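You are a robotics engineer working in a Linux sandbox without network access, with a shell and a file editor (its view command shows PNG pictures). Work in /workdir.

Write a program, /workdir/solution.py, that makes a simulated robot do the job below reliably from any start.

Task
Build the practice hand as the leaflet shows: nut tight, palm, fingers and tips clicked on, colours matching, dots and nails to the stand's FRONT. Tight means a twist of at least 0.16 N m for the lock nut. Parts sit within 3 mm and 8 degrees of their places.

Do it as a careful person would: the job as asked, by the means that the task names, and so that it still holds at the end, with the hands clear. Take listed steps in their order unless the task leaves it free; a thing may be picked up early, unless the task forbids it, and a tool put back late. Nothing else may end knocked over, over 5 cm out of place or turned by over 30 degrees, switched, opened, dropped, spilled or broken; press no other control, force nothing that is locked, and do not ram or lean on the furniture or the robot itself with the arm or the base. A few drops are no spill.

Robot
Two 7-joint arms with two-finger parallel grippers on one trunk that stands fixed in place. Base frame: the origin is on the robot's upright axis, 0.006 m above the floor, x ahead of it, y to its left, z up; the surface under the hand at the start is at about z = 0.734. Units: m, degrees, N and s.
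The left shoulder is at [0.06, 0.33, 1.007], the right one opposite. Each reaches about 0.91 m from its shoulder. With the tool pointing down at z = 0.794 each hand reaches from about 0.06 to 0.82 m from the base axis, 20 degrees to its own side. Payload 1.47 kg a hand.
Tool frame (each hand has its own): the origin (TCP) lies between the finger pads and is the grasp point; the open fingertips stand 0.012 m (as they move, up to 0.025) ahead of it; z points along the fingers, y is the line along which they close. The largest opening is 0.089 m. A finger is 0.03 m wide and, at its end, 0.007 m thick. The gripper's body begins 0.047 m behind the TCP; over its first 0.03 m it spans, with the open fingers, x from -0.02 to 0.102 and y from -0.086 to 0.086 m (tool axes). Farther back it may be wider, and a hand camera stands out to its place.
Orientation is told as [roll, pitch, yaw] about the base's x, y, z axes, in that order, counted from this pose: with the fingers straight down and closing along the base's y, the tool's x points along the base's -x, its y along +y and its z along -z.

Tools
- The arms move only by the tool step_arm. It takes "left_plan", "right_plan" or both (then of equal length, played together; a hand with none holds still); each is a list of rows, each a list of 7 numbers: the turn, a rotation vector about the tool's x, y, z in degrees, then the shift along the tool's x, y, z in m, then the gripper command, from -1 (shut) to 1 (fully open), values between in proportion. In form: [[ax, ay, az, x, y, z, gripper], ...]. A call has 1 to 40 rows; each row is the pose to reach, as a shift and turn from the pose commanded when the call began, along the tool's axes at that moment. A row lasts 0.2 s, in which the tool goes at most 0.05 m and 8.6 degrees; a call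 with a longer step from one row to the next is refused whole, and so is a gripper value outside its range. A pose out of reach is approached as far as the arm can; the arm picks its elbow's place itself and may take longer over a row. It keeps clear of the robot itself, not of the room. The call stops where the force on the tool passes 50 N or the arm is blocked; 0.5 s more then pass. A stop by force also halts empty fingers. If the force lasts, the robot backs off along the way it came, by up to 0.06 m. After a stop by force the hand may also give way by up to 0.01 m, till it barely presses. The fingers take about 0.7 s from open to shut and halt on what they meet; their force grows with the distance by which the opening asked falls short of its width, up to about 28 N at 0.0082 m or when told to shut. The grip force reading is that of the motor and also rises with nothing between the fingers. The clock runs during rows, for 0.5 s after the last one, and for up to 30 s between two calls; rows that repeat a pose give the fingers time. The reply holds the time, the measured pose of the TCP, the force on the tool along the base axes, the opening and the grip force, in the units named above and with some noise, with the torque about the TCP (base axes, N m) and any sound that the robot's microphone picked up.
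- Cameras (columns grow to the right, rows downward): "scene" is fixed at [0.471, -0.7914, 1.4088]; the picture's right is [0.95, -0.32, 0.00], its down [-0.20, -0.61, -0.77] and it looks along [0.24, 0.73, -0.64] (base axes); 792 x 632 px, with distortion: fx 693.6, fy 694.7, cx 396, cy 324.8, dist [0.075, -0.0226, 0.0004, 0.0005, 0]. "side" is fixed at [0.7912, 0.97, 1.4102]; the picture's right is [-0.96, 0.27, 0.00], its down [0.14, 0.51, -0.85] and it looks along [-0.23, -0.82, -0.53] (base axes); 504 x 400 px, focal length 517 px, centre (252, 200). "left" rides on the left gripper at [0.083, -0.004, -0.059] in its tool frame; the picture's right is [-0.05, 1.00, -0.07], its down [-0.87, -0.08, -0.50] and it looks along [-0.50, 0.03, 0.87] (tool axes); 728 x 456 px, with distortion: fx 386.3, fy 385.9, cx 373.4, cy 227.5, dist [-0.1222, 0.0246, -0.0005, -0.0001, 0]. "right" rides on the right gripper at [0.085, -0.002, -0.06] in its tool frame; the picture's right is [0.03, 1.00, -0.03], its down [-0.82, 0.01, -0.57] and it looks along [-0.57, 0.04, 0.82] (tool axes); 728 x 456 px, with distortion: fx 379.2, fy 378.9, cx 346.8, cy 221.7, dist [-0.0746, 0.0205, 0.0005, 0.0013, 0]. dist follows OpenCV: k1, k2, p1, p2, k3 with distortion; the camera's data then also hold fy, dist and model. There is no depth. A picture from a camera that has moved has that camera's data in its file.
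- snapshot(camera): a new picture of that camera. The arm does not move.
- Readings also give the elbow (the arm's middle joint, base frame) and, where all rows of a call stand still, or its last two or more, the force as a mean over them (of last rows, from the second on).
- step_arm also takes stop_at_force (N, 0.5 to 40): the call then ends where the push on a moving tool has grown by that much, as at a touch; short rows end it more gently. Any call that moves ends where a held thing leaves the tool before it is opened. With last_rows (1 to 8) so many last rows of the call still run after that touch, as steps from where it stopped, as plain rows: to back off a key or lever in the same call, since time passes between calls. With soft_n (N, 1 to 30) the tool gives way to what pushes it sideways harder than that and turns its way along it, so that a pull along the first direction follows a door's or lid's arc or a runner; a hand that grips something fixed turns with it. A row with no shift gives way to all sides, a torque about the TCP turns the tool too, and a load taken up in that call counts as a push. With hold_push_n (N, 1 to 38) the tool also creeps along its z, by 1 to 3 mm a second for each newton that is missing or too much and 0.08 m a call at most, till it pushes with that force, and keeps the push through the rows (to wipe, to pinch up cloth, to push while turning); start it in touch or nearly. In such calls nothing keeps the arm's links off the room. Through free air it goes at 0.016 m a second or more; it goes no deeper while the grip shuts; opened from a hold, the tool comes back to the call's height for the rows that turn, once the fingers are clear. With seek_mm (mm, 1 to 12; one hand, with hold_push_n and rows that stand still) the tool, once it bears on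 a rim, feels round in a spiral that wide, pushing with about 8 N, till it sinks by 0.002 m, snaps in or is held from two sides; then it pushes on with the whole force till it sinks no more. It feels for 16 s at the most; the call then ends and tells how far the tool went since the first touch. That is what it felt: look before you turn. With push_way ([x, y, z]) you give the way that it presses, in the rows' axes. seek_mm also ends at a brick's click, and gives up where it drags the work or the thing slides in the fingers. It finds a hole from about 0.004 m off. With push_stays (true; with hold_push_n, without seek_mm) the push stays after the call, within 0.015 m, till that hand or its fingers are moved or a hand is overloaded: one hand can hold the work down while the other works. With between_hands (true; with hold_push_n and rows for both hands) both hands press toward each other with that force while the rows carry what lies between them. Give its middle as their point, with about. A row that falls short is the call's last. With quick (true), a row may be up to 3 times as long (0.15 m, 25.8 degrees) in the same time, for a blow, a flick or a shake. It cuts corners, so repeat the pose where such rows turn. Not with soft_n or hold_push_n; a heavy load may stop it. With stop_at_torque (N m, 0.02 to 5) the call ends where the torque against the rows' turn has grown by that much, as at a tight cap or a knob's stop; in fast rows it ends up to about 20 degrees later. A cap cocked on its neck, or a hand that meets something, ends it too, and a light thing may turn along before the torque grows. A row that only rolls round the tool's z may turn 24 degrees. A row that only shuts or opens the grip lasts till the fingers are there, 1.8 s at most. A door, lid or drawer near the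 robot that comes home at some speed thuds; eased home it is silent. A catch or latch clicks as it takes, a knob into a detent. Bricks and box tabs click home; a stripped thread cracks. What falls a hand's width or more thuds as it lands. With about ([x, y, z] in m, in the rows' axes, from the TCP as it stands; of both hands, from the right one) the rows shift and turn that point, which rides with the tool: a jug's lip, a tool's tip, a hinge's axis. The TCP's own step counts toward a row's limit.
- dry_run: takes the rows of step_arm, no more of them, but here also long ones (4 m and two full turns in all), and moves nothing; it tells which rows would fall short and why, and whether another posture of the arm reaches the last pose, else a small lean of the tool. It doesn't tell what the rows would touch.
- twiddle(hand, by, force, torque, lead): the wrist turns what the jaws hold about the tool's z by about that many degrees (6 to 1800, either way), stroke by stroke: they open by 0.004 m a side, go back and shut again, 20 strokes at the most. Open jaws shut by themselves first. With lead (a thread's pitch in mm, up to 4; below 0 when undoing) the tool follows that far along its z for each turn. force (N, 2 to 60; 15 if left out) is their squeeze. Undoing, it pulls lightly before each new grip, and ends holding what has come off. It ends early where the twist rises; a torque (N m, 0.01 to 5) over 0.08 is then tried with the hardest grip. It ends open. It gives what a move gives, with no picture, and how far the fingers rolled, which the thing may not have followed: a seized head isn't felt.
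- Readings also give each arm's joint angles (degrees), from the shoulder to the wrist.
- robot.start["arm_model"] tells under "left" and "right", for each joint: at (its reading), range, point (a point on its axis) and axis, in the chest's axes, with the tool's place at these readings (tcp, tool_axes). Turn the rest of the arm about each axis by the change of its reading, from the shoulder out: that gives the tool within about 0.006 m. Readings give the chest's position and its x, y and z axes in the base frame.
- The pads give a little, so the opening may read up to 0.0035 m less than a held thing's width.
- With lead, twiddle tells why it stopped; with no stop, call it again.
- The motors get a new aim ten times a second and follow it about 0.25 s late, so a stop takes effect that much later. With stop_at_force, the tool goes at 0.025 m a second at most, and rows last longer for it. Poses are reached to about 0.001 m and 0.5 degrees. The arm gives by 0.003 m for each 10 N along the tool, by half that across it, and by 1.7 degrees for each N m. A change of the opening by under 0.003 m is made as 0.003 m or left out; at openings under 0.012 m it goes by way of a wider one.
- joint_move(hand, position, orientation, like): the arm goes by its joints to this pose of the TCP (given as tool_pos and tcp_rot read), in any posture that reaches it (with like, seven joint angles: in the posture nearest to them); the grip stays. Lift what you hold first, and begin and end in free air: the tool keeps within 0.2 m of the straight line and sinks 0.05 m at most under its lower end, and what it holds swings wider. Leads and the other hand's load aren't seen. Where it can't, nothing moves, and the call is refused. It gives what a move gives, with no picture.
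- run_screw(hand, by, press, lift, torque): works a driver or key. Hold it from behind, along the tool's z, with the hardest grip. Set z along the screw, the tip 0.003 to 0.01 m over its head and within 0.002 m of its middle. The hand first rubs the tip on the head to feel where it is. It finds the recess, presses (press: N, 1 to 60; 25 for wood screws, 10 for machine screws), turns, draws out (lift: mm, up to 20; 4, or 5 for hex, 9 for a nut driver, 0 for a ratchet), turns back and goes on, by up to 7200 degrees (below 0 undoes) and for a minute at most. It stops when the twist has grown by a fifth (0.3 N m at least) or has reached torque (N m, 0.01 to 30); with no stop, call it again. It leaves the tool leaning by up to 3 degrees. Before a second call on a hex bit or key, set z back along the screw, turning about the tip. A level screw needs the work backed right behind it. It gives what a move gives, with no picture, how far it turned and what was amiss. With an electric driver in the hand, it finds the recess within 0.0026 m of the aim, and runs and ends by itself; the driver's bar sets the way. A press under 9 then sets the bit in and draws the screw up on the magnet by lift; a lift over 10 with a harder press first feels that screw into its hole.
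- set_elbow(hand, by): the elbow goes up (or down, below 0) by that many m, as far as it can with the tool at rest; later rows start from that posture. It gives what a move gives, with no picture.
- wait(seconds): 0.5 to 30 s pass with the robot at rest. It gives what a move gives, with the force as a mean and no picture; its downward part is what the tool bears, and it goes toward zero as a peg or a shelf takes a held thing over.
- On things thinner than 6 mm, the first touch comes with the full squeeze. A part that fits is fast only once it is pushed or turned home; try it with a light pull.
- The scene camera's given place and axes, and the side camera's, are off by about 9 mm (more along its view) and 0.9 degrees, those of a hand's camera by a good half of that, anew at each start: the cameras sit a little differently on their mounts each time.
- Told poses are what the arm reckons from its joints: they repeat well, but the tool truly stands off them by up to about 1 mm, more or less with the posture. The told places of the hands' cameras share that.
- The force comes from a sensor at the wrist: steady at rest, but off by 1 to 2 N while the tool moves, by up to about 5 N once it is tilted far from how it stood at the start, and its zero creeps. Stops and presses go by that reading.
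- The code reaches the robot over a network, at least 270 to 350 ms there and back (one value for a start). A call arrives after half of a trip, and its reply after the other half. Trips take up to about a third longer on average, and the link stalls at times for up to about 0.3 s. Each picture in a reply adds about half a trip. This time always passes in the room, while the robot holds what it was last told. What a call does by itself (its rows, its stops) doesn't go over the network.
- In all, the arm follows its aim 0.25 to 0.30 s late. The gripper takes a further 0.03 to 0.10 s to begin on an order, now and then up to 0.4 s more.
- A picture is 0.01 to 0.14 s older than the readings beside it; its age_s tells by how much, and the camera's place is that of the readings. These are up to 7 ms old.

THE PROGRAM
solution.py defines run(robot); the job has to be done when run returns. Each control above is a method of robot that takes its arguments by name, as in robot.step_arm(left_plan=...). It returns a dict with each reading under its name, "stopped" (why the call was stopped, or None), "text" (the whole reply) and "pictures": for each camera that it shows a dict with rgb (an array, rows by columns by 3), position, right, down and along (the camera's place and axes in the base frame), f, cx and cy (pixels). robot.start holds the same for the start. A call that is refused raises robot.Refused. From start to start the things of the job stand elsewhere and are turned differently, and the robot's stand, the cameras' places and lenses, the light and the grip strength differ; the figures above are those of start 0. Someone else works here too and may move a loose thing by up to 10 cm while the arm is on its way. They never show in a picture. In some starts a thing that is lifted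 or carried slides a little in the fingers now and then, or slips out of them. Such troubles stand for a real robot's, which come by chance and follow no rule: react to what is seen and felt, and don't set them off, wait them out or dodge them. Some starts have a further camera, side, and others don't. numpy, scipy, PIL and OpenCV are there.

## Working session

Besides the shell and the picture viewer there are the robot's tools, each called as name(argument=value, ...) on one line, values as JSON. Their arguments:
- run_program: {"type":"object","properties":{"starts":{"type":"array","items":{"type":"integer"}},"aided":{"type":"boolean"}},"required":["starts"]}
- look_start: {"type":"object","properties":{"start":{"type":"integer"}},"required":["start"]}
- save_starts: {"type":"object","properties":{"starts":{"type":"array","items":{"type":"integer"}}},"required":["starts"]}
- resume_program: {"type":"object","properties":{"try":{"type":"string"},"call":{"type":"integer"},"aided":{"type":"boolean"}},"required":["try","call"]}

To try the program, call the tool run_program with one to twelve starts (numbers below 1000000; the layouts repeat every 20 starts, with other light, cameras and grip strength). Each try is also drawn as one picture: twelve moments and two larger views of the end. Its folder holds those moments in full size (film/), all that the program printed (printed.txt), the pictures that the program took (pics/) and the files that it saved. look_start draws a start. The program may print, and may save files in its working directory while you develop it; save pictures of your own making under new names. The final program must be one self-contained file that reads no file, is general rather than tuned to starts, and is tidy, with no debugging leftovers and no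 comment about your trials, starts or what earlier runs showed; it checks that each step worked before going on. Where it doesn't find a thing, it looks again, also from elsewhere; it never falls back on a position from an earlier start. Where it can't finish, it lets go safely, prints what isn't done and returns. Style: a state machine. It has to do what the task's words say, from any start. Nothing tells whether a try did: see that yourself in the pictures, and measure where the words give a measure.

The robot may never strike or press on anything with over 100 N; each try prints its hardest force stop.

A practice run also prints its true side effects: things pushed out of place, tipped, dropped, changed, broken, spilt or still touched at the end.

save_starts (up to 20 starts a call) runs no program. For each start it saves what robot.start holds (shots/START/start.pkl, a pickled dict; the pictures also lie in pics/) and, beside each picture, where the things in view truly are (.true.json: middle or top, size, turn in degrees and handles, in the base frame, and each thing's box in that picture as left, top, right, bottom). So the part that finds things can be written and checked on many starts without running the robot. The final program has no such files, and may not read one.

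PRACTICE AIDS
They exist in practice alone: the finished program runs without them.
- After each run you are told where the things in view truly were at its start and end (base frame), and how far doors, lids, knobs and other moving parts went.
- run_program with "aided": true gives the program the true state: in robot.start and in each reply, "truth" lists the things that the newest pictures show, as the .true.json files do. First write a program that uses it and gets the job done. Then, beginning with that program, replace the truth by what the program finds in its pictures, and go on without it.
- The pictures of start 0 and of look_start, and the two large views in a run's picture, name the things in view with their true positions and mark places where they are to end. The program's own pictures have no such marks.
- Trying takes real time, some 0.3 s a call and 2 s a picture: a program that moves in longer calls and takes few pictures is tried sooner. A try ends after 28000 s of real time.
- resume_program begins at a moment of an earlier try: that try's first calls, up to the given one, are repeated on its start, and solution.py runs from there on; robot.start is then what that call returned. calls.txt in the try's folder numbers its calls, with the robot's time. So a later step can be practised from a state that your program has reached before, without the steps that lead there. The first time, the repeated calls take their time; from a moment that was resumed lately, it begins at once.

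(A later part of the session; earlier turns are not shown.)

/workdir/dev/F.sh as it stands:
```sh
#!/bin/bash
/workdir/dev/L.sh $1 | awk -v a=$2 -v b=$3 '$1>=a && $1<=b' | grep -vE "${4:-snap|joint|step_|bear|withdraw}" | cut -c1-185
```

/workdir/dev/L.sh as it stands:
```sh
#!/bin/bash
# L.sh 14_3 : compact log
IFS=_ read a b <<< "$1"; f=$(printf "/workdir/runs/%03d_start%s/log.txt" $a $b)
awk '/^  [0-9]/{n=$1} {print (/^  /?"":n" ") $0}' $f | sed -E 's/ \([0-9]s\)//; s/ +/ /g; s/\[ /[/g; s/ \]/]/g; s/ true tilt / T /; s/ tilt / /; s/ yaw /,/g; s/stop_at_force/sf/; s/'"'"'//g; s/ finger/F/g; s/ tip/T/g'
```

run_program(starts=[200,202,203,204,205,209,210,211,212,213,214,217], aided=true)

```text
start 200: the program ran to its end; ended at 2689 s after 1454 calls; force stops 0; side effects: none; picture: runs/024_start200/film.png
truly, at the start (base frame, m): wrist collar middle [0.56, 0.197, 0.746], turned -127.0 degrees; wrist sleeve middle [0.517, -0.298, 0.764], turned 105.0 degrees; lock nut middle [0.652, 0.278, 0.748], turned 5.0 degrees; practice palm middle [0.743, -0.163, 0.793], turned -94.0 degrees; practice thumb middle [0.787, 0.272, 0.752], turned -136.0 degrees; practice index finger middle [0.758, 0.341, 0.769], turned 104.0 degrees; practice middle finger middle [0.755, 0.12, 0.774], turned -98.0 degrees; practice ring finger middle [0.754, 0.286, 0.771], turned 0.0 degrees; practice little finger middle [0.746, 0.203, 0.749], turned 82.0 degrees; red nail fingertip middle [0.669, -0.256, 0.751], turned 2.0 degrees; pink nail fingertip middle [0.57, -0.179, 0.75], turned 153.0 degrees; purple nail fingertip middle [0.56, -0.105, 0.75], turned -41.0 degrees; teal nail fingertip middle [0.699, -0.319, 0.75], turned 20.0 degrees; yellow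 nail fingertip middle [0.71, -0.444, 0.741], turned 75.0 degrees; staff t-shirt middle [0.749, 0.561, 0.784], its own corners (two of the hem, then the upper outer ends) [[0.799, 0.657, 0.74], [0.778, 0.626, 0.739], [0.716, 0.66, 0.769], [0.731, 0.659, 0.742]], the middle of its top edge [0.724, 0.504, 0.816], 12% lying open; wash tub middle [0.743, 0.558, 0.774], turned -4.0 degrees
truly, at the end (base frame, m): wrist collar middle [0.695, 0.014, 0.769], turned -20.0 degrees; wrist sleeve middle [0.695, 0.015, 0.794], turned 5.0 degrees; lock nut middle [0.695, 0.015, 0.826], turned -138.0 degrees; practice palm middle [0.694, 0.001, 0.885], turned -95.0 degrees; practice thumb middle [0.653, 0.011, 0.772], turned 161.0 degrees; practice index finger middle [0.758, 0.341, 0.769], turned 104.0 degrees; practice middle finger middle [0.755, 0.12, 0.774], turned -98.0 degrees; practice ring finger middle [0.719, 0.305, 0.75], turned 86.0 degrees; practice little finger middle [0.745, 0.203, 0.749], turned 82.0 degrees; red nail fingertip middle [0.668, -0.256, 0.751], turned 2.0 degrees; pink nail fingertip middle [0.57, -0.179, 0.75], turned 153.0 degrees; purple nail fingertip middle [0.56, -0.105, 0.75], turned -41.0 degrees; teal nail fingertip middle [0.699, -0.319, 0.75], turned 20.0 degrees; yellow nail fingertip middle [0.71, -0.444, 0.741], turned 75.0 degrees; guest towel middle [0.602, -0.56, 0.755], its own corners [[0.561, -0.509, 0.737], [0.616, -0.576, 0.74], [0.673, -0.665, 0.739], [0.661, -0.458, 0.739]], 35% lying open
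put_on: the thumb finger slipped out of the jaws
Not done: thumb finger, index finger, middle finger, ring finger, little finger, thumb tip, index tip, middle tip, ring tip, little tip

start 202: the program ran to its end; ended at 2343 s after 1249 calls; force stops 0; side effects: none; picture: runs/024_start202/film.png
truly, at the start (base frame, m): wrist collar middle [0.623, 0.362, 0.754], turned -85.0 degrees; wrist sleeve middle [0.827, 0.026, 0.773], turned 8.0 degrees; lock nut middle [0.581, 0.464, 0.753], turned 24.0 degrees; practice palm middle [0.75, 0.026, 0.798], turned -85.0 degrees; practice thumb middle [0.786, 0.394, 0.757], turned -55.0 degrees; practice index finger middle [0.678, 0.54, 0.756], turned 104.0 degrees; practice middle finger middle [0.705, 0.321, 0.779], turned 19.0 degrees; practice ring finger middle [0.683, 0.484, 0.776], turned -153.0 degrees; practice little finger middle [0.686, 0.363, 0.769], turned -24.0 degrees; red nail fingertip middle [0.694, 0.018, 0.757], turned 79.0 degrees; pink nail fingertip middle [0.695, -0.127, 0.755], turned 168.0 degrees; purple nail fingertip middle [0.558, 0.108, 0.756], turned 50.0 degrees; teal nail fingertip middle [0.661, -0.049, 0.755], turned -61.0 degrees; yellow nail fingertip middle [0.655, 0.02, 0.754], turned 98.0 degrees; practice hand stand middle [0.674, 0.194, 0.801], turned -85.0 degrees; practice hand board middle [0.684, 0.194, 0.747], turned -85.0 degrees
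truly, at the end (base frame, m): wrist collar middle [0.674, 0.193, 0.774], turned -126.0 degrees; wrist sleeve middle [0.674, 0.193, 0.799], turned 40.0 degrees; lock nut middle [0.674, 0.193, 0.831], turned -103.0 degrees; practice palm middle [0.675, 0.179, 0.891], turned -86.0 degrees; practice thumb middle [0.679, 0.132, 0.903], turned -85.0 degrees; practice index finger middle [0.677, 0.159, 0.957], turned -86.0 degrees; practice middle finger middle [0.675, 0.182, 0.962], turned -87.0 degrees; practice ring finger middle [0.674, 0.205, 0.959], turned -87.0 degrees; practice little finger middle [0.672, 0.228, 0.951], turned -86.0 degrees; red nail fingertip middle [0.678, 0.132, 0.93], turned -86.0 degrees; pink nail fingertip middle [0.676, 0.159, 0.992], turned -86.0 degrees; purple nail fingertip middle [0.675, 0.182, 1.001], turned -86.0 degrees; teal nail fingertip middle [0.673, 0.205, 0.996], turned -88.0 degrees; yellow nail fingertip middle [0.671, 0.227, 0.981], turned -86.0 degrees; guest towel middle [0.674, -0.389, 0.76], its own corners [[0.625, -0.345, 0.742], [0.69, -0.402, 0.745], [0.761, -0.481, 0.745], [0.715, -0.279, 0.745]], 35% lying open; practice hand stand middle [0.674, 0.193, 0.801], turned -85.0 degrees
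put_on: joint_move was refused: it found no way there; nothing moved
The practice hand is built.

start 203: the program ran to its end; ended at 2353 s after 1284 calls; force stops 0; side effects: none; picture: runs/024_start203/film.png
truly, at the start (base frame, m): wrist collar middle [0.523, 0.268, 0.745], turned -135.0 degrees; wrist sleeve middle [0.712, -0.279, 0.768], turned -12.0 degrees; lock nut middle [0.603, 0.334, 0.748], turned 132.0 degrees; practice palm middle [0.765, -0.107, 0.793], turned -86.0 degrees; practice thumb middle [0.682, 0.325, 0.752], turned 31.0 degrees; practice index finger middle [0.703, 0.384, 0.769], turned -57.0 degrees; practice middle finger middle [0.723, 0.188, 0.774], turned 128.0 degrees; practice ring finger middle [0.714, 0.339, 0.771], turned -62.0 degrees; practice little finger middle [0.711, 0.226, 0.763], turned -58.0 degrees; red nail fingertip middle [0.553, -0.149, 0.743], turned -89.0 degrees; pink nail fingertip middle [0.744, -0.32, 0.75], turned 113.0 degrees; purple nail fingertip middle [0.588, -0.085, 0.75], turned 165.0 degrees; teal nail fingertip middle [0.606, -0.343, 0.747], turned -149.0 degrees; yellow nail fingertip middle [0.843, -0.081, 0.749], turned 85.0 degrees; practice hand stand middle [0.693, 0.062, 0.796], turned -86.0 degrees; practice hand board middle [0.703, 0.063, 0.741], turned -86.0 degrees
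truly, at the end (base frame, m): wrist collar middle [0.692, 0.063, 0.769], turned -62.0 degrees; wrist sleeve middle [0.692, 0.063, 0.794], turned 22.0 degrees; lock nut middle [0.693, 0.063, 0.826], turned 5.0 degrees; practice palm middle [0.694, 0.049, 0.885], turned -85.0 degrees; practice thumb middle [0.698, 0.002, 0.898], turned -85.0 degrees; practice index finger middle [0.696, 0.028, 0.952], turned -84.0 degrees; practice middle finger middle [0.694, 0.051, 0.956], turned -86.0 degrees; practice ring finger middle [0.692, 0.074, 0.953], turned -85.0 degrees; practice little finger middle [0.69, 0.097, 0.946], turned -85.0 degrees; red nail fingertip middle [0.698, 0.002, 0.925], turned -85.0 degrees; pink nail fingertip middle [0.695, 0.028, 0.987], turned -84.0 degrees; purple nail fingertip middle [0.693, 0.051, 0.997], turned -83.0 degrees; teal nail fingertip middle [0.691, 0.074, 0.991], turned -85.0 degrees; yellow nail fingertip middle [0.689, 0.097, 0.976], turned -85.0 degrees; guest towel middle [0.679, -0.52, 0.755], its own corners [[0.631, -0.475, 0.737], [0.695, -0.534, 0.74], [0.764, -0.614, 0.74], [0.723, -0.411, 0.739]], 35% lying open; staff t-shirt middle [0.672, 0.61, 0.784], its own corners (two of the hem, then the upper outer ends) [[0.708, 0.712, 0.74], [0.692, 0.679, 0.739], [0.625, 0.704, 0.769], [0.64, 0.705, 0.742]], the middle of its top edge [0.654, 0.55, 0.816], 12% lying open
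The practice hand is built.

start 204: the program ran to its end; ended at 2638 s after 1438 calls; force stops 0; side effects: none; picture: runs/024_start204/film.png
truly, at the start (base frame, m): wrist collar middle [0.582, 0.078, 0.764], turned 89.0 degrees; wrist sleeve middle [0.657, -0.312, 0.783], turned -139.0 degrees; lock nut middle [0.647, 0.334, 0.763], turned 98.0 degrees; practice palm middle [0.704, -0.14, 0.772], turned -27.0 degrees; practice thumb middle [0.79, 0.288, 0.767], turned 127.0 degrees; practice index finger middle [0.762, 0.389, 0.785], turned 173.0 degrees; practice middle finger middle [0.753, 0.191, 0.766], turned 111.0 degrees; practice ring finger middle [0.746, 0.332, 0.786], turned -73.0 degrees; practice little finger middle [0.741, 0.22, 0.779], turned 2.0 degrees; red nail fingertip middle [0.573, -0.152, 0.767], turned -155.0 degrees; pink nail fingertip middle [0.601, -0.293, 0.765], turned 84.0 degrees; purple nail fingertip middle [0.578, -0.016, 0.766], turned 11.0 degrees; teal nail fingertip middle [0.583, -0.196, 0.765], turned -134.0 degrees; yellow nail fingertip middle [0.78, -0.108, 0.764], turned 138.0 degrees; practice hand stand middle [0.702, 0.062, 0.812], turned -94.0 degrees; practice hand board middle [0.712, 0.061, 0.757], turned -94.0 degrees
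truly, at the end (base frame, m): wrist collar middle [0.701, 0.063, 0.784], turned 157.0 degrees; wrist sleeve middle [0.701, 0.062, 0.809], turned -110.0 degrees; lock nut middle [0.701, 0.062, 0.841], turned -35.0 degrees; practice palm middle [0.7, 0.048, 0.901], turned -94.0 degrees; practice thumb middle [0.698, 0.001, 0.913], turned -93.0 degrees; practice index finger middle [0.699, 0.028, 0.967], turned -95.0 degrees; practice middle finger middle [0.701, 0.051, 0.972], turned -95.0 degrees; practice ring finger middle [0.702, 0.074, 0.969], turned -93.0 degrees; practice little finger middle [0.703, 0.097, 0.961], turned -92.0 degrees; red nail fingertip middle [0.697, 0.001, 0.94], turned -93.0 degrees; pink nail fingertip middle [0.699, 0.028, 1.002], turned -91.0 degrees; purple nail fingertip middle [0.7, 0.051, 1.011], turned -90.0 degrees; teal nail fingertip middle [0.701, 0.074, 1.006], turned -92.0 degrees; yellow nail fingertip middle [0.703, 0.097, 0.991], turned -95.0 degrees; guest towel middle [0.612, -0.514, 0.77], its own corners [[0.571, -0.463, 0.752], [0.627, -0.529, 0.756], [0.684, -0.618, 0.755], [0.67, -0.411, 0.755]], 35% lying open
locate: the nut is not where it seemed to be
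put_on: the part has turned in the jaws
The practice hand is built.

start 205: the program ran to its end; ended at 3945 s after 2180 calls; force stops 0; side effects: none; picture: runs/024_start205/film.png
truly, at the start (base frame, m): wrist collar middle [0.535, 0.234, 0.755], turned -74.0 degrees; wrist sleeve middle [0.741, -0.242, 0.777], turned -115.0 degrees; lock nut middle [0.593, 0.38, 0.757], turned 112.0 degrees; practice palm middle [0.766, -0.038, 0.802], turned -85.0 degrees; practice thumb middle [0.658, 0.305, 0.761], turned -60.0 degrees; practice index finger middle [0.687, 0.464, 0.779], turned -135.0 degrees; practice middle finger middle [0.717, 0.259, 0.76], turned 123.0 degrees; practice ring finger middle [0.687, 0.41, 0.76], turned -178.0 degrees; practice little finger middle [0.705, 0.291, 0.773], turned 41.0 degrees; red nail fingertip middle [0.611, -0.082, 0.76], turned 1.0 degrees; pink nail fingertip middle [0.6, -0.185, 0.759], turned 94.0 degrees; purple nail fingertip middle [0.634, -0.023, 0.759], turned -110.0 degrees; teal nail fingertip middle [0.612, -0.29, 0.751], turned 46.0 degrees; yellow nail fingertip middle [0.554, -0.072, 0.75], turned 119.0 degrees; staff t-shirt middle [0.655, 0.677, 0.793], its own corners (two of the hem, then the upper outer ends) [[0.689, 0.78, 0.749], [0.673, 0.746, 0.749], [0.606, 0.77, 0.778], [0.621, 0.771, 0.751]], the middle of its top edge [0.639, 0.617, 0.826], 12% lying open; wash tub middle [0.649, 0.673, 0.783], turned 5.0 degrees
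truly, at the end (base frame, m): wrist collar middle [0.688, 0.129, 0.778], turned -3.0 degrees; wrist sleeve middle [0.688, 0.129, 0.803], turned -85.0 degrees; lock nut middle [0.689, 0.129, 0.835], turned 27.0 degrees; practice palm middle [0.69, 0.115, 0.894], turned -86.0 degrees; practice thumb middle [0.693, 0.068, 0.907], turned -87.0 degrees; practice index finger middle [0.691, 0.095, 0.961], turned -86.0 degrees; practice middle finger middle [0.69, 0.118, 0.966], turned -87.0 degrees; practice ring finger middle [0.688, 0.141, 0.963], turned -87.0 degrees; practice little finger middle [0.687, 0.164, 0.955], turned -87.0 degrees; red nail fingertip middle [0.691, 0.075, 0.937], turned -88.0 degrees; pink nail fingertip middle [0.599, -0.185, 0.759], turned 94.0 degrees; purple nail fingertip middle [0.632, -0.023, 0.759], turned -110.0 degrees; teal nail fingertip middle [0.612, -0.29, 0.751], turned 46.0 degrees; yellow nail fingertip middle [0.554, -0.072, 0.75], turned 119.0 degrees; guest towel middle [0.69, -0.453, 0.764], its own corners [[0.642, -0.409, 0.746], [0.707, -0.466, 0.749], [0.778, -0.545, 0.749], [0.732, -0.342, 0.748]], 35% lying open
put_on: the thumb finger slipped out of the jaws
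set_down: the thumb finger slipped out of the jaws
put_on: joint_move was refused: it found no way there; nothing moved
pick: no free way for the right arm
check: the thumb tip is not on its seat
Not done: thumb tip, index tip, middle tip, ring tip, little tip

start 209: the program ran to its end; ended at 2522 s after 1333 calls; force stops 0; side effects: none; picture: runs/024_start209/film.png
truly, at the start (base frame, m): wrist collar middle [0.825, 0.132, 0.756], turned -3.0 degrees; wrist sleeve middle [0.6, -0.093, 0.775], turned 42.0 degrees; lock nut middle [0.603, 0.425, 0.755], turned -85.0 degrees; practice palm middle [0.773, -0.011, 0.8], turned -102.0 degrees; practice thumb middle [0.59, 0.138, 0.759], turned -140.0 degrees; practice index finger middle [0.716, 0.461, 0.757], turned -78.0 degrees; practice middle finger middle [0.726, 0.28, 0.781], turned -7.0 degrees; practice ring finger middle [0.738, 0.41, 0.757], turned -93.0 degrees; practice little finger middle [0.741, 0.348, 0.756], turned 112.0 degrees; red nail fingertip middle [0.648, -0.149, 0.758], turned 138.0 degrees; pink nail fingertip middle [0.6, -0.039, 0.757], turned 37.0 degrees; purple nail fingertip middle [0.603, 0.017, 0.757], turned 127.0 degrees; teal nail fingertip middle [0.656, -0.26, 0.749], turned 13.0 degrees; yellow nail fingertip middle [0.715, -0.036, 0.756], turned 124.0 degrees; staff t-shirt middle [0.671, 0.703, 0.79], its own corners (two of the hem, then the upper outer ends) [[0.706, 0.806, 0.746], [0.69, 0.772, 0.746], [0.623, 0.796, 0.776], [0.638, 0.798, 0.749]], the middle of its top edge [0.655, 0.643, 0.823], 12% lying open; wash tub middle [0.665, 0.699, 0.781], turned 5.0 degrees
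truly, at the end (base frame, m): wrist collar middle [0.703, 0.155, 0.776], turned 33.0 degrees; wrist sleeve middle [0.703, 0.156, 0.801], turned 79.0 degrees; lock nut middle [0.703, 0.156, 0.833], turned -178.0 degrees; practice palm middle [0.704, 0.142, 0.892], turned -86.0 degrees; practice thumb middle [0.707, 0.095, 0.905], turned -85.0 degrees; practice index finger middle [0.705, 0.121, 0.959], turned -87.0 degrees; practice middle finger middle [0.704, 0.144, 0.963], turned -86.0 degrees; practice ring finger middle [0.702, 0.167, 0.96], turned -87.0 degrees; practice little finger middle [0.7, 0.19, 0.953], turned -82.0 degrees; red nail fingertip middle [0.707, 0.095, 0.933], turned -86.0 degrees; pink nail fingertip middle [0.705, 0.121, 0.994], turned -86.0 degrees; purple nail fingertip middle [0.703, 0.144, 1.004], turned -86.0 degrees; teal nail fingertip middle [0.701, 0.167, 0.997], turned -83.0 degrees; yellow nail fingertip middle [0.7, 0.19, 0.982], turned -85.0 degrees; guest towel middle [0.699, -0.427, 0.762], its own corners [[0.651, -0.383, 0.743], [0.716, -0.44, 0.747], [0.787, -0.519, 0.746], [0.742, -0.317, 0.746]], 35% lying open
put_on: joint_move was refused: it found no way there; nothing moved
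The practice hand is built.

start 210: the program ran to its end; ended at 2861 s after 1508 calls; force stops 0; side effects: none; picture: runs/024_start210/film.png
truly, at the start (base frame, m): wrist collar middle [0.574, 0.066, 0.75], turned -43.0 degrees; wrist sleeve middle [0.529, -0.137, 0.765], turned -139.0 degrees; lock nut middle [0.637, 0.325, 0.749], turned 75.0 degrees; practice palm middle [0.766, -0.149, 0.76], turned 100.0 degrees; practice thumb middle [0.793, 0.217, 0.753], turned 153.0 degrees; practice index finger middle [0.746, 0.385, 0.771], turned 20.0 degrees; practice middle finger middle [0.718, 0.152, 0.775], turned -6.0 degrees; practice ring finger middle [0.744, 0.327, 0.772], turned -140.0 degrees; practice little finger middle [0.722, 0.228, 0.765], turned 140.0 degrees; red nail fingertip middle [0.7, -0.226, 0.753], turned -175.0 degrees; pink nail fingertip middle [0.696, -0.299, 0.751], turned -121.0 degrees; purple nail fingertip middle [0.725, -0.043, 0.751], turned 6.0 degrees; teal nail fingertip middle [0.567, -0.347, 0.748], turned -165.0 degrees; yellow nail fingertip middle [0.632, -0.224, 0.75], turned 86.0 degrees; guest towel middle [0.624, -0.528, 0.756], its own corners [[0.58, -0.48, 0.738], [0.639, -0.543, 0.741], [0.701, -0.629, 0.741], [0.677, -0.423, 0.74]], 35% lying open; staff t-shirt middle [0.712, 0.599, 0.785], its own corners (two of the hem, then the upper outer ends) [[0.756, 0.698, 0.741], [0.737, 0.666, 0.741], [0.673, 0.697, 0.77], [0.688, 0.696, 0.743]], the middle of its top edge [0.689, 0.541, 0.818], 12% lying open
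truly, at the end (base frame, m): wrist collar middle [0.688, 0.05, 0.77], turned -57.0 degrees; wrist sleeve middle [0.688, 0.051, 0.795], turned -110.0 degrees; lock nut middle [0.687, 0.05, 0.827], turned -58.0 degrees; practice palm middle [0.687, 0.037, 0.887], turned -93.0 degrees; practice thumb middle [0.685, -0.01, 0.899], turned -96.0 degrees; practice index finger middle [0.686, 0.016, 0.953], turned -93.0 degrees; practice middle finger middle [0.687, 0.039, 0.958], turned -93.0 degrees; practice ring finger middle [0.688, 0.062, 0.955], turned -92.0 degrees; practice little finger middle [0.689, 0.085, 0.947], turned -92.0 degrees; red nail fingertip middle [0.684, -0.01, 0.927], turned -93.0 degrees; pink nail fingertip middle [0.685, 0.016, 0.988], turned -92.0 degrees; purple nail fingertip middle [0.686, 0.039, 0.997], turned -93.0 degrees; teal nail fingertip middle [0.687, 0.063, 0.992], turned -92.0 degrees; yellow nail fingertip middle [0.689, 0.085, 0.977], turned -95.0 degrees; guest towel middle [0.624, -0.528, 0.756], its own corners [[0.58, -0.48, 0.738], [0.639, -0.543, 0.741], [0.701, -0.629, 0.741], [0.677, -0.423, 0.74]], 35% lying open
put_on: the index finger doesn't go on
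set_down: the ring tip slipped out of the jaws
The practice hand is built.

start 211: the program ran to its end; ended at 2470 s after 1352 calls; force stops 0; side effects: none; picture: runs/024_start211/film.png
truly, at the start (base frame, m): wrist collar middle [0.846, 0.173, 0.75], turned 61.0 degrees; wrist sleeve middle [0.685, -0.352, 0.764], turned 135.0 degrees; lock nut middle [0.661, 0.335, 0.749], turned 103.0 degrees; practice palm middle [0.745, -0.114, 0.794], turned -93.0 degrees; practice thumb middle [0.821, 0.108, 0.753], turned 160.0 degrees; practice index finger middle [0.755, 0.39, 0.77], turned -111.0 degrees; practice middle finger middle [0.753, 0.169, 0.775], turned -143.0 degrees; practice ring finger middle [0.762, 0.312, 0.751], turned -134.0 degrees; practice little finger middle [0.749, 0.238, 0.764], turned -89.0 degrees; red nail fingertip middle [0.563, -0.149, 0.752], turned 153.0 degrees; pink nail fingertip middle [0.531, -0.31, 0.746], turned 58.0 degrees; purple nail fingertip middle [0.581, -0.026, 0.751], turned -151.0 degrees; teal nail fingertip middle [0.582, -0.314, 0.75], turned -39.0 degrees; yellow nail fingertip middle [0.675, -0.22, 0.749], turned -148.0 degrees; staff t-shirt middle [0.744, 0.61, 0.784], its own corners (two of the hem, then the upper outer ends) [[0.793, 0.706, 0.74], [0.772, 0.675, 0.74], [0.71, 0.709, 0.769], [0.725, 0.708, 0.742]], the middle of its top edge [0.719, 0.552, 0.817], 12% lying open; guest towel middle [0.608, -0.513, 0.755], its own corners [[0.567, -0.462, 0.737], [0.623, -0.528, 0.741], [0.681, -0.617, 0.74], [0.666, -0.41, 0.74]], 35% lying open
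truly, at the end (base frame, m): wrist collar middle [0.695, 0.063, 0.77], turned 81.0 degrees; wrist sleeve middle [0.694, 0.063, 0.795], turned -159.0 degrees; lock nut middle [0.695, 0.063, 0.827], turned -33.0 degrees; practice palm middle [0.694, 0.049, 0.886], turned -94.0 degrees; practice thumb middle [0.69, 0.002, 0.898], turned -93.0 degrees; practice index finger middle [0.692, 0.029, 0.952], turned -94.0 degrees; practice middle finger middle [0.694, 0.052, 0.957], turned -95.0 degrees; practice ring finger middle [0.696, 0.074, 0.954], turned -97.0 degrees; practice little finger middle [0.697, 0.097, 0.946], turned -95.0 degrees; red nail fingertip middle [0.69, 0.002, 0.926], turned -93.0 degrees; pink nail fingertip middle [0.692, 0.029, 0.988], turned -97.0 degrees; purple nail fingertip middle [0.693, 0.051, 0.997], turned -99.0 degrees; teal nail fingertip middle [0.695, 0.075, 0.991], turned -93.0 degrees; yellow nail fingertip middle [0.697, 0.097, 0.976], turned -95.0 degrees; guest towel middle [0.608, -0.513, 0.755], its own corners [[0.567, -0.462, 0.737], [0.623, -0.528, 0.741], [0.681, -0.617, 0.74], [0.666, -0.41, 0.74]], 35% lying open
set_down: the thumb finger slipped out of the jaws
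set_down: the index tip slipped out of the jaws
The practice hand is built.

start 212: the program ran to its end; ended at 3097 s after 1630 calls; force stops 0; side effects: none; picture: runs/024_start212/film.png
truly, at the start (base frame, m): wrist collar middle [0.605, 0.253, 0.757], turned -102.0 degrees; wrist sleeve middle [0.69, -0.309, 0.776], turned 3.0 degrees; lock nut middle [0.615, 0.344, 0.756], turned 32.0 degrees; practice palm middle [0.73, -0.087, 0.767], turned 102.0 degrees; practice thumb middle [0.744, 0.34, 0.76], turned 84.0 degrees; practice index finger middle [0.694, 0.423, 0.777], turned -17.0 degrees; practice middle finger middle [0.723, 0.205, 0.758], turned 7.0 degrees; practice ring finger middle [0.704, 0.365, 0.779], turned 11.0 degrees; practice little finger middle [0.71, 0.294, 0.757], turned -51.0 degrees; red nail fingertip middle [0.663, -0.382, 0.751], turned -135.0 degrees; pink nail fingertip middle [0.592, -0.229, 0.758], turned 160.0 degrees; purple nail fingertip middle [0.547, -0.073, 0.75], turned 101.0 degrees; teal nail fingertip middle [0.817, -0.13, 0.757], turned 139.0 degrees; yellow nail fingertip middle [0.655, -0.115, 0.756], turned 60.0 degrees; practice hand stand middle [0.684, 0.079, 0.804], turned -84.0 degrees
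truly, at the end (base frame, m): wrist collar middle [0.683, 0.08, 0.777], turned -103.0 degrees; wrist sleeve middle [0.683, 0.08, 0.802], turned 37.0 degrees; lock nut middle [0.683, 0.08, 0.834], turned -98.0 degrees; practice palm middle [0.684, 0.066, 0.893], turned -84.0 degrees; practice thumb middle [0.69, 0.019, 0.905], turned -83.0 degrees; practice index finger middle [0.687, 0.046, 0.959], turned -85.0 degrees; practice middle finger middle [0.684, 0.068, 0.964], turned -83.0 degrees; practice ring finger middle [0.682, 0.091, 0.961], turned -85.0 degrees; practice little finger middle [0.679, 0.114, 0.953], turned -87.0 degrees; red nail fingertip middle [0.689, 0.024, 0.937], turned -83.0 degrees; pink nail fingertip middle [0.686, 0.046, 0.994], turned -81.0 degrees; purple nail fingertip middle [0.684, 0.068, 1.004], turned -84.0 degrees; teal nail fingertip middle [0.681, 0.092, 0.999], turned -81.0 degrees; yellow nail fingertip middle [0.679, 0.114, 0.983], turned -86.0 degrees; guest towel middle [0.694, -0.503, 0.762], its own corners [[0.645, -0.461, 0.744], [0.711, -0.516, 0.748], [0.784, -0.594, 0.747], [0.734, -0.392, 0.747]], 35% lying open; staff t-shirt middle [0.639, 0.626, 0.791], its own corners (two of the hem, then the upper outer ends) [[0.671, 0.729, 0.747], [0.656, 0.695, 0.747], [0.588, 0.718, 0.776], [0.603, 0.719, 0.749]], the middle of its top edge [0.624, 0.565, 0.824], 12% lying open
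survey: the board is not to be seen
pick: the middle finger is no longer where it was
put_on: joint_move was refused: it found no way there; nothing moved
Not done: thumb tip

start 213: the program ran to its end; ended at 2593 s after 1450 calls; force stops 0; side effects: none; picture: runs/024_start213/film.png
truly, at the start (base frame, m): wrist collar middle [0.553, 0.237, 0.753], turned -178.0 degrees; wrist sleeve middle [0.592, -0.065, 0.772], turned 110.0 degrees; lock nut middle [0.605, 0.42, 0.752], turned -136.0 degrees; practice palm middle [0.75, -0.036, 0.797], turned -88.0 degrees; practice thumb middle [0.802, 0.306, 0.756], turned -5.0 degrees; practice index finger middle [0.708, 0.467, 0.773], turned -1.0 degrees; practice middle finger middle [0.718, 0.247, 0.778], turned 108.0 degrees; practice ring finger middle [0.711, 0.412, 0.775], turned -61.0 degrees; practice little finger middle [0.698, 0.282, 0.753], turned 83.0 degrees; red nail fingertip middle [0.648, -0.292, 0.746], turned 124.0 degrees; pink nail fingertip middle [0.836, -0.034, 0.754], turned 10.0 degrees; purple nail fingertip middle [0.571, 0.009, 0.754], turned 24.0 degrees; teal nail fingertip middle [0.692, -0.152, 0.753], turned 129.0 degrees; yellow nail fingertip middle [0.757, -0.241, 0.752], turned -105.0 degrees; guest towel middle [0.654, -0.447, 0.758], its own corners [[0.608, -0.401, 0.74], [0.67, -0.46, 0.744], [0.737, -0.543, 0.743], [0.701, -0.338, 0.743]], 35% lying open; practice hand stand middle [0.683, 0.135, 0.8], turned -88.0 degrees
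truly, at the end (base frame, m): wrist collar middle [0.683, 0.135, 0.773], turned -68.0 degrees; wrist sleeve middle [0.683, 0.135, 0.798], turned 152.0 degrees; lock nut middle [0.683, 0.135, 0.83], turned 122.0 degrees; practice palm middle [0.683, 0.121, 0.889], turned -89.0 degrees; practice thumb middle [0.684, 0.074, 0.901], turned -88.0 degrees; practice index finger middle [0.683, 0.101, 0.955], turned -88.0 degrees; practice middle finger middle [0.683, 0.124, 0.96], turned -89.0 degrees; practice ring finger middle [0.682, 0.147, 0.957], turned -90.0 degrees; practice little finger middle [0.682, 0.17, 0.949], turned -89.0 degrees; red nail fingertip middle [0.684, 0.074, 0.929], turned -91.0 degrees; pink nail fingertip middle [0.683, 0.101, 0.991], turned -86.0 degrees; purple nail fingertip middle [0.682, 0.124, 1.001], turned -90.0 degrees; teal nail fingertip middle [0.682, 0.147, 0.994], turned -89.0 degrees; yellow nail fingertip middle [0.682, 0.17, 0.979], turned -88.0 degrees; guest towel middle [0.654, -0.447, 0.758], its own corners [[0.608, -0.401, 0.74], [0.67, -0.46, 0.744], [0.737, -0.543, 0.743], [0.701, -0.338, 0.743]], 35% lying open
put_on: the index finger slipped out of the jaws
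set_down: the middle tip slipped out of the jaws
locate: the ring tip is not where it seemed to be
set_down: the little tip slipped out of the jaws
The practice hand is built.

start 214: the program ran to its end; ended at 2548 s after 1391 calls; force stops 0; side effects: none; picture: runs/024_start214/film.png
truly, at the start (base frame, m): wrist collar middle [0.554, 0.291, 0.751], turned 134.0 degrees; wrist sleeve middle [0.557, -0.143, 0.762], turned 9.0 degrees; lock nut middle [0.609, 0.408, 0.75], turned -57.0 degrees; practice palm middle [0.763, -0.012, 0.795], turned -85.0 degrees; practice thumb middle [0.758, 0.453, 0.754], turned -89.0 degrees; practice index finger middle [0.702, 0.489, 0.772], turned -106.0 degrees; practice middle finger middle [0.719, 0.296, 0.753], turned 95.0 degrees; practice ring finger middle [0.708, 0.446, 0.773], turned 7.0 degrees; practice little finger middle [0.727, 0.329, 0.766], turned -6.0 degrees; red nail fingertip middle [0.607, -0.106, 0.754], turned -75.0 degrees; pink nail fingertip middle [0.742, -0.208, 0.752], turned -128.0 degrees; purple nail fingertip middle [0.696, 0.054, 0.753], turned 103.0 degrees; teal nail fingertip middle [0.812, -0.023, 0.752], turned -104.0 degrees; yellow nail fingertip middle [0.605, -0.014, 0.751], turned -62.0 degrees; practice hand stand middle [0.689, 0.157, 0.798], turned -85.0 degrees; practice hand board middle [0.699, 0.158, 0.744], turned -85.0 degrees
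truly, at the end (base frame, m): wrist collar middle [0.688, 0.158, 0.771], turned -111.0 degrees; wrist sleeve middle [0.688, 0.157, 0.796], turned 45.0 degrees; lock nut middle [0.688, 0.157, 0.828], turned -145.0 degrees; practice palm middle [0.69, 0.143, 0.888], turned -86.0 degrees; practice thumb middle [0.693, 0.096, 0.9], turned -85.0 degrees; practice index finger middle [0.691, 0.123, 0.954], turned -85.0 degrees; practice middle finger middle [0.689, 0.146, 0.959], turned -85.0 degrees; practice ring finger middle [0.688, 0.169, 0.956], turned -86.0 degrees; practice little finger middle [0.686, 0.192, 0.948], turned -84.0 degrees; red nail fingertip middle [0.693, 0.096, 0.928], turned -83.0 degrees; pink nail fingertip middle [0.691, 0.123, 0.99], turned -83.0 degrees; purple nail fingertip middle [0.689, 0.146, 0.999], turned -86.0 degrees; teal nail fingertip middle [0.687, 0.169, 0.993], turned -86.0 degrees; yellow nail fingertip middle [0.685, 0.191, 0.977], turned -86.0 degrees; guest towel middle [0.683, -0.426, 0.757], its own corners [[0.635, -0.382, 0.739], [0.7, -0.439, 0.742], [0.77, -0.519, 0.742], [0.726, -0.316, 0.742]], 35% lying open
pick: the thumb tip is no longer where it was
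The practice hand is built.

start 217: the program ran to its end; ended at 2446 s after 1262 calls; force stops 0; side effects: none; picture: runs/024_start217/film.png
truly, at the start (base frame, m): wrist collar middle [0.587, 0.327, 0.752], turned -48.0 degrees; wrist sleeve middle [0.607, -0.118, 0.771], turned -77.0 degrees; lock nut middle [0.614, 0.421, 0.751], turned 70.0 degrees; practice palm middle [0.737, -0.012, 0.762], turned 170.0 degrees; practice thumb middle [0.792, 0.308, 0.755], turned -14.0 degrees; practice index finger middle [0.729, 0.485, 0.773], turned 122.0 degrees; practice middle finger middle [0.737, 0.278, 0.777], turned 6.0 degrees; practice ring finger middle [0.711, 0.429, 0.774], turned 101.0 degrees; practice little finger middle [0.706, 0.346, 0.753], turned -83.0 degrees; red nail fingertip middle [0.737, -0.306, 0.746], turned -143.0 degrees; pink nail fingertip middle [0.711, -0.183, 0.753], turned 156.0 degrees; purple nail fingertip middle [0.597, 0.038, 0.753], turned -48.0 degrees; teal nail fingertip middle [0.668, -0.109, 0.753], turned 87.0 degrees; yellow nail fingertip middle [0.554, -0.077, 0.744], turned 180.0 degrees; staff t-shirt middle [0.678, 0.699, 0.787], its own corners (two of the hem, then the upper outer ends) [[0.714, 0.801, 0.743], [0.698, 0.767, 0.743], [0.632, 0.793, 0.772], [0.646, 0.794, 0.745]], the middle of its top edge [0.661, 0.639, 0.82], 12% lying open; wash tub middle [0.673, 0.695, 0.777], turned 4.0 degrees
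truly, at the end (base frame, m): wrist collar middle [0.701, 0.15, 0.772], turned -51.0 degrees; wrist sleeve middle [0.701, 0.15, 0.797], turned -37.0 degrees; lock nut middle [0.701, 0.151, 0.829], turned -18.0 degrees; practice palm middle [0.702, 0.137, 0.888], turned -86.0 degrees; practice thumb middle [0.705, 0.09, 0.901], turned -86.0 degrees; practice index finger middle [0.703, 0.116, 0.955], turned -86.0 degrees; practice middle finger middle [0.702, 0.139, 0.96], turned -86.0 degrees; practice ring finger middle [0.7, 0.162, 0.957], turned -89.0 degrees; practice little finger middle [0.699, 0.185, 0.949], turned -88.0 degrees; red nail fingertip middle [0.704, 0.09, 0.929], turned -88.0 degrees; pink nail fingertip middle [0.703, 0.116, 0.991], turned -87.0 degrees; purple nail fingertip middle [0.701, 0.139, 0.999], turned -88.0 degrees; teal nail fingertip middle [0.7, 0.162, 0.993], turned -88.0 degrees; yellow nail fingertip middle [0.698, 0.185, 0.978], turned -86.0 degrees; guest towel middle [0.689, -0.432, 0.757], its own corners [[0.641, -0.387, 0.74], [0.705, -0.445, 0.743], [0.775, -0.525, 0.743], [0.733, -0.323, 0.742]], 35% lying open
The practice hand is built.
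```

```bash
cd /workdir/dev; for r in 205 212; do n=$(./L.sh 24_$r | grep -E "plan thumbT.*seats=True" | tail -1 | cut -d' ' -f1); ./F.sh 24_$r $n $((n+110)) 'snap|joint|step_|track|withdraw' | head -48 | cut -c1-150; echo; done
```

```text
1027 inspect thumbT [713.7 -7.7 767.8] 0.4,155.2 | err [0.7 0.3 -0.2] T 0,155.0
1027 plan thumbT: right merit 0.71 th60 ph-10 w18.9 cost 1.5 to [692.9 67.8 918.1] seats=True 
1027 pick thumbT
1037 confirm thumbT q0.78 [713.5 -7.5 767.7] 0.5,156.4 | err [0.5 0.5 -0.3] T 0,155.0
1042 sight_held q0.81 [713.3 -9. 805.1] 2.9,156.6 | err [0.3 -0. -0.9] T 1,154.0 inhand [-18.2 -0.4 26.6]
1042 put_on right
1050 sight_held q0.83 [692.1 66.5 1030.9] 0.3,-85.9 | err [0.1 -0.5 -1.1] T 1,-91.0 inhand [-18.6 -0.4 26.2]
1058 sight_held q0.81 [692.5 66.1 952.2] 1.4,-85.8 | err [0.5 -0.9 1.2] T 1,-92.0 inhand [-17.9 -0.1 24.1]
1058 aim 2 [692.1 56. 945.3] move [1.6 2.9 -17.4] turn [1.4 -0.2 0.6]
1061 sight_held q0.78 [694.5 68.9 946.3] 1.5,-85.3 | err [0.5 -0.1 0.3] T 2,-91.0 inhand [-17.6 -0.3 25.3]
1061 aim 2 [692.1 55.5 945.5] move [-0.5 -0.9 -11.9] turn [-1.5 -0. 0.1]
1064 bear 6 load [-0.4 -1.3 5.8] turned [0. 0.3 -0.1] off [0.4 -0.6 7.6]
1065 bear 11 load [0.2 -0.1 9.1] turned [-0.2 -0. -0.2] off [-0.3 -0.9 6.8]
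1066 bear 16 load [-0.7 -3. 16.1] turned [0.1 -0.1 0.] off [-0.4 -1. 6.5]
1067 bear 21 load [3. -0.3 19.6] turned [0.1 0.1 0.3] off [-0.5 -1.2 6.4]
1068 bear 26 load [1.5 -2.9 25.7] turned [0. 0.3 0.] off [-0.4 -1. 6.4]
1069 bear 31 load [0.6 -3.8 29.9] turned [0. 0.4 -0.] off [-0.3 -0.8 5.7]
1071 slide_on thumbT k0 False off [-0.3 -0.6 11.8]
1073 sight_held q0.61 [693.2 66.8 947.5] 1.4,-85.5 | err [0.2 -1.2 1.5] T 2,-92.0 inhand [-17.2 -0.7 23.3]
1073 aim 2 [692.7 56.6 944.4] move [0.9 2.3 -12.6] turn [1.4 -0.3 0.3]
1076 bear 6 load [1.6 -0.8 5.4] turned [-0.1 0.2 0.2] off [-0.3 0.1 9.1]
1078 slide_on thumbT k0 False off [-0.7 -0.1 11.1]
1081 bear 6 load [1.4 0.5 4.8] turned [-0. 0.2 -0.1] off [-1.1 0.6 9.2]
1083 slide_on thumbT k1 False off [-1.1 0.6 11.]
1086 bear 6 load [0.5 -0.9 5.1] turned [0. 0.2 -0.2] off [-0.4 -1.9 7.7]
1087 bear 11 load [-1.4 -2.4 11.2] turned [-0. -0.1 0.3] off [-0.9 -2.4 7.]
1088 bear 16 load [1.7 -0.8 15.] turned [-0.1 -0.2 -0.1] off [-1.1 -2.6 6.8]
1089 bear 21 load [1.2 -1.8 19.9] turned [0. 0.3 -0.1] off [-1.1 -2.5 6.8]
1090 bear 26 load [0.5 -3. 26.7] turned [0.1 0.1 0.2] off [-1. -2.4 6.7]
1091 bear 31 load [0.5 -3.9 30.1] turned [0. 0.1 -0.] off [-1. -2.3 6.5]
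1093 slide_on thumbT k2 False off [-1.2 -2.1 11.4]
1096 bear 6 load [-0.8 -1.6 5.5] turned [-0.2 -0. 0.] off [0.6 1.5 8.7]
1098 slide_on thumbT k3 False off [0.5 1.1 9.6]
1101 bear 6 load [0.7 -0.8 5.7] turned [-0. 0.3 -0.2] off [-1.1 0.8 8.4]
1103 slide_on thumbT k4 False off [-1.3 0.6 11.4]
1106 bear 6 load [0.7 0. 5.8] turned [0.1 0.2 -0.2] off [0.6 -1.1 8.8]
1108 slide_on thumbT k5 False off [0.6 -1.1 10.9]
1111 bear 6 load [1.4 -0.2 6.] turned [0.1 0. -0.2] off [-0.4 1.5 8.6]
1113 slide_on thumbT k6 False off [-0.7 2.1 11.4]
1114 sight_held q0.80 [694. 71.8 944.] 0.4,-85.8 | err [1. -1.2 -2.] T 1,-93.0 inhand [-18.5 -0.3 25.5]
1114 aim 1 [692.6 55. 946.5] move [0.6 -3.9 -9.5] turn [-0.5 -0. 0.6]
1117 bear 6 load [-0.1 -0.6 5.4] turned [0.1 -0.2 -0.] off [0.3 0.5 5.3]
1117 slide_on thumbT k0 True off [0.3 0.5 5.3]
1118 bear 11 load [0.4 -1.4 10.1] turned [0.2 0.3 -0.1] off [-0.4 0.1 4.6]
1120 bear 14 load [-0.2 -2.2 14.6] turned [-0. -0.2 0.1] off [-0.9 -0. 4.]
1122 bear 14 load [0.6 -1.6 14.5] turned [0. 0. -0.] off [-1. 0.2 3.9]
1124 bear 14 load [-0.7 -2.2 15.1] turned [0. 0.1 -0.] off [-1. 0.5 3.6]
1126 bear 14 load [-0.5 -2.5 14.7] turned [0.2 0.1 0.2] off [-1. 0.5 3.2]

953 inspect thumbT [603.9 172.2 766.6] 0.2,175.8 | err [0.9 0.2 0.6] T 0,176.0
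953 plan thumbT: right merit 0.55 th50 ph-10 w18.9 cost 1.1 to [691.3 17.7 916.2] seats=True 
953 pick thumbT
962 confirm thumbT q0.64 [603.4 171.1 766.6] 0.4,177.1 | err [0.4 -0.9 0.6] T 0,176.0
967 sight_held q0.98 [602.2 171.9 807.1] 3.3,176.9 | err [0.2 -0.1 1.1] T 3,171.0 inhand [-16.6 -0.1 28.3]
967 put_on right
975 sight_held q0.96 [690.3 17.5 1029.2] 0.3,-83.6 | err [0.3 -0.5 1.2] T 0,-90.0 inhand [-16.4 -0.1 27.9]
983 sight_held q0.84 [690.6 17.7 948.7] 0.2,-83.5 | err [0.6 -0.3 0.7] T 0,-90.0 inhand [-16.4 -0.3 28.1]
983 aim 2 [689.1 7.9 947.] move [-0. 1.4 -15.6] turn [0.2 -0. 0.1]
986 sight_held q0.79 [690.4 19. 944.7] 0.2,-83.5 | err [0.4 -0. 0.7] T 0,-90.0 inhand [-16.3 -0.3 28.1]
986 aim 2 [689.1 8.2 946.6] move [0.2 0.5 -11.8] turn [0. -0.1 0.1]
989 bear 6 load [0.4 0.2 6.3] turned [0.2 0. -0.1] off [-0.4 0.1 9.7]
991 slide_on thumbT k0 False off [0.6 -2. 11.7]
993 sight_held q0.85 [691.3 17.4 944.2] 0.5,-83.6 | err [1.3 -0.6 1.2] T 1,-90.0 inhand [-16.5 -0.3 28.4]
993 aim 2 [689.3 7.3 947.2] move [-0.4 1. -11.2] turn [-0.4 -0. 0.1]
996 bear 6 load [0.6 -0.6 5.1] turned [0. 0.1 -0.1] off [-0.1 -0.4 7.]
997 bear 11 load [-1.1 -2.5 11.4] turned [-0.3 -0.1 0.3] off [0.1 -0.4 6.5]
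998 bear 16 load [1.6 -0.7 15.2] turned [-0. 0. 0.2] off [-0.1 -0.5 6.4]
999 bear 21 load [1.2 -1.7 21.2] turned [0.3 0.1 -0.3] off [0. -0.5 6.5]
1000 bear 26 load [0.6 -3.6 24.7] turned [-0.1 0.3 -0.1] off [0.1 -0.5 6.4]
1001 bear 31 load [2.6 -2.2 30.] turned [0.1 0.1 0.2] off [0.2 -0.3 5.6]
1001 slide_on thumbT k0 True off [0.2 -0.3 5.6]
1002 bear 11 load [-3.3 -4.7 12.5] turned [-0.5 0.1 0.1] off [0.3 -0.2 5.4]
1004 bear 14 load [-0.5 -1.6 13.4] turned [0.1 -0.1 -0.3] off [0.3 0.2 5.5]
1006 bear 14 load [-0.7 -1.9 14.2] turned [0.4 -0.3 0.1] off [0.2 0.3 5.3]
1008 bear 14 load [-0.3 -2.6 14.4] turned [0.3 -0. -0.1] off [0.2 0.4 5.3]
1010 bear 14 load [0.4 -2.1 13.4] turned [-0.1 0.1 0.2] off [0.2 0.4 5.2]
1012 bear 16 load [0.9 -1.8 16.5] turned [-0.1 -0.2 -0.] off [0.2 0.4 5.2]
1013 bear 21 load [-0.8 -3. 21.2] turned [0.1 0. -0.1] off [0.2 0.5 5.3]
1014 bear 26 load [2.3 -1.3 24.7] turned [0.1 0. 0.1] off [0.1 0.5 5.2]
1015 bear 31 load [2.6 -2.3 29.8] turned [0. 0.2 -0.1] off [-0.1 0.6 4.6]
1016 bear 36 load [4.4 -1.9 23.6] turned [-0.4 0.5 -0.3] off [0. 0.6 -6.]
1021 bear 14 load [0.9 -0.8 10.9] turned [0. 0.4 0.1] off [-0.3 0.5 -0.6]
1023 bear 16 load [0.6 -2.2 15.4] turned [0.1 0.1 -0.] off [-0.1 -0.1 -1.2]
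1025 bear 18 load [-0.1 -3.1 18.2] turned [0.1 0. 0.2] off [-0. -0.3 -1.6]
1031 bear 18 load [0.3 -1.7 18.2] turned [0.1 0.3 -0.1] off [-0. 0.7 2.3]
1033 bear 22 load [-1.6 -4.9 22.3] turned [-0.1 0.2 -0.2] off [0.2 0.6 1.7]
1035 bear 26 load [-0.1 -2.8 24.1] turned [-0.1 0.1 0.1] off [-0. 1.4 -2.3]
1041 bear 20 load [1.9 -1.4 19.] turned [-0.1 0.4 -0.] off [-0. 0.3 1.6]
1043 bear 25 load [0. -3.4 24.1] turned [-0.1 0.1 0.1] off [-0.2 0.5 0.3]
1045 bear 30 load [-0.3 -4.9 29.9] turned [0.1 0.3 0.1] off [-0.3 0.8 -2.5]
1047 release thumbT clicks 0 off [-0.4 0.8 -6.9]
1051 on_seat thumbT q0.44 [-1. 0.4 1.5] [-0.3 -3.4 -5.3] SEAT [690.5 19.6 932.9] 0.0,-83.7 | err [0.5 -2.4 -3.1] T 13,-83.0
1051 press thumbT
1061 bear 6 load [1. 0.3 5.4] turned [0.3 0.3 -0.]
1062 bear 11 load [0.5 -1.5 11.4] turned [-0.2 0.2 -0.]
1063 bear 16 load [0.7 -1.1 16.1] turned [0.3 0.3 -0.1]
```

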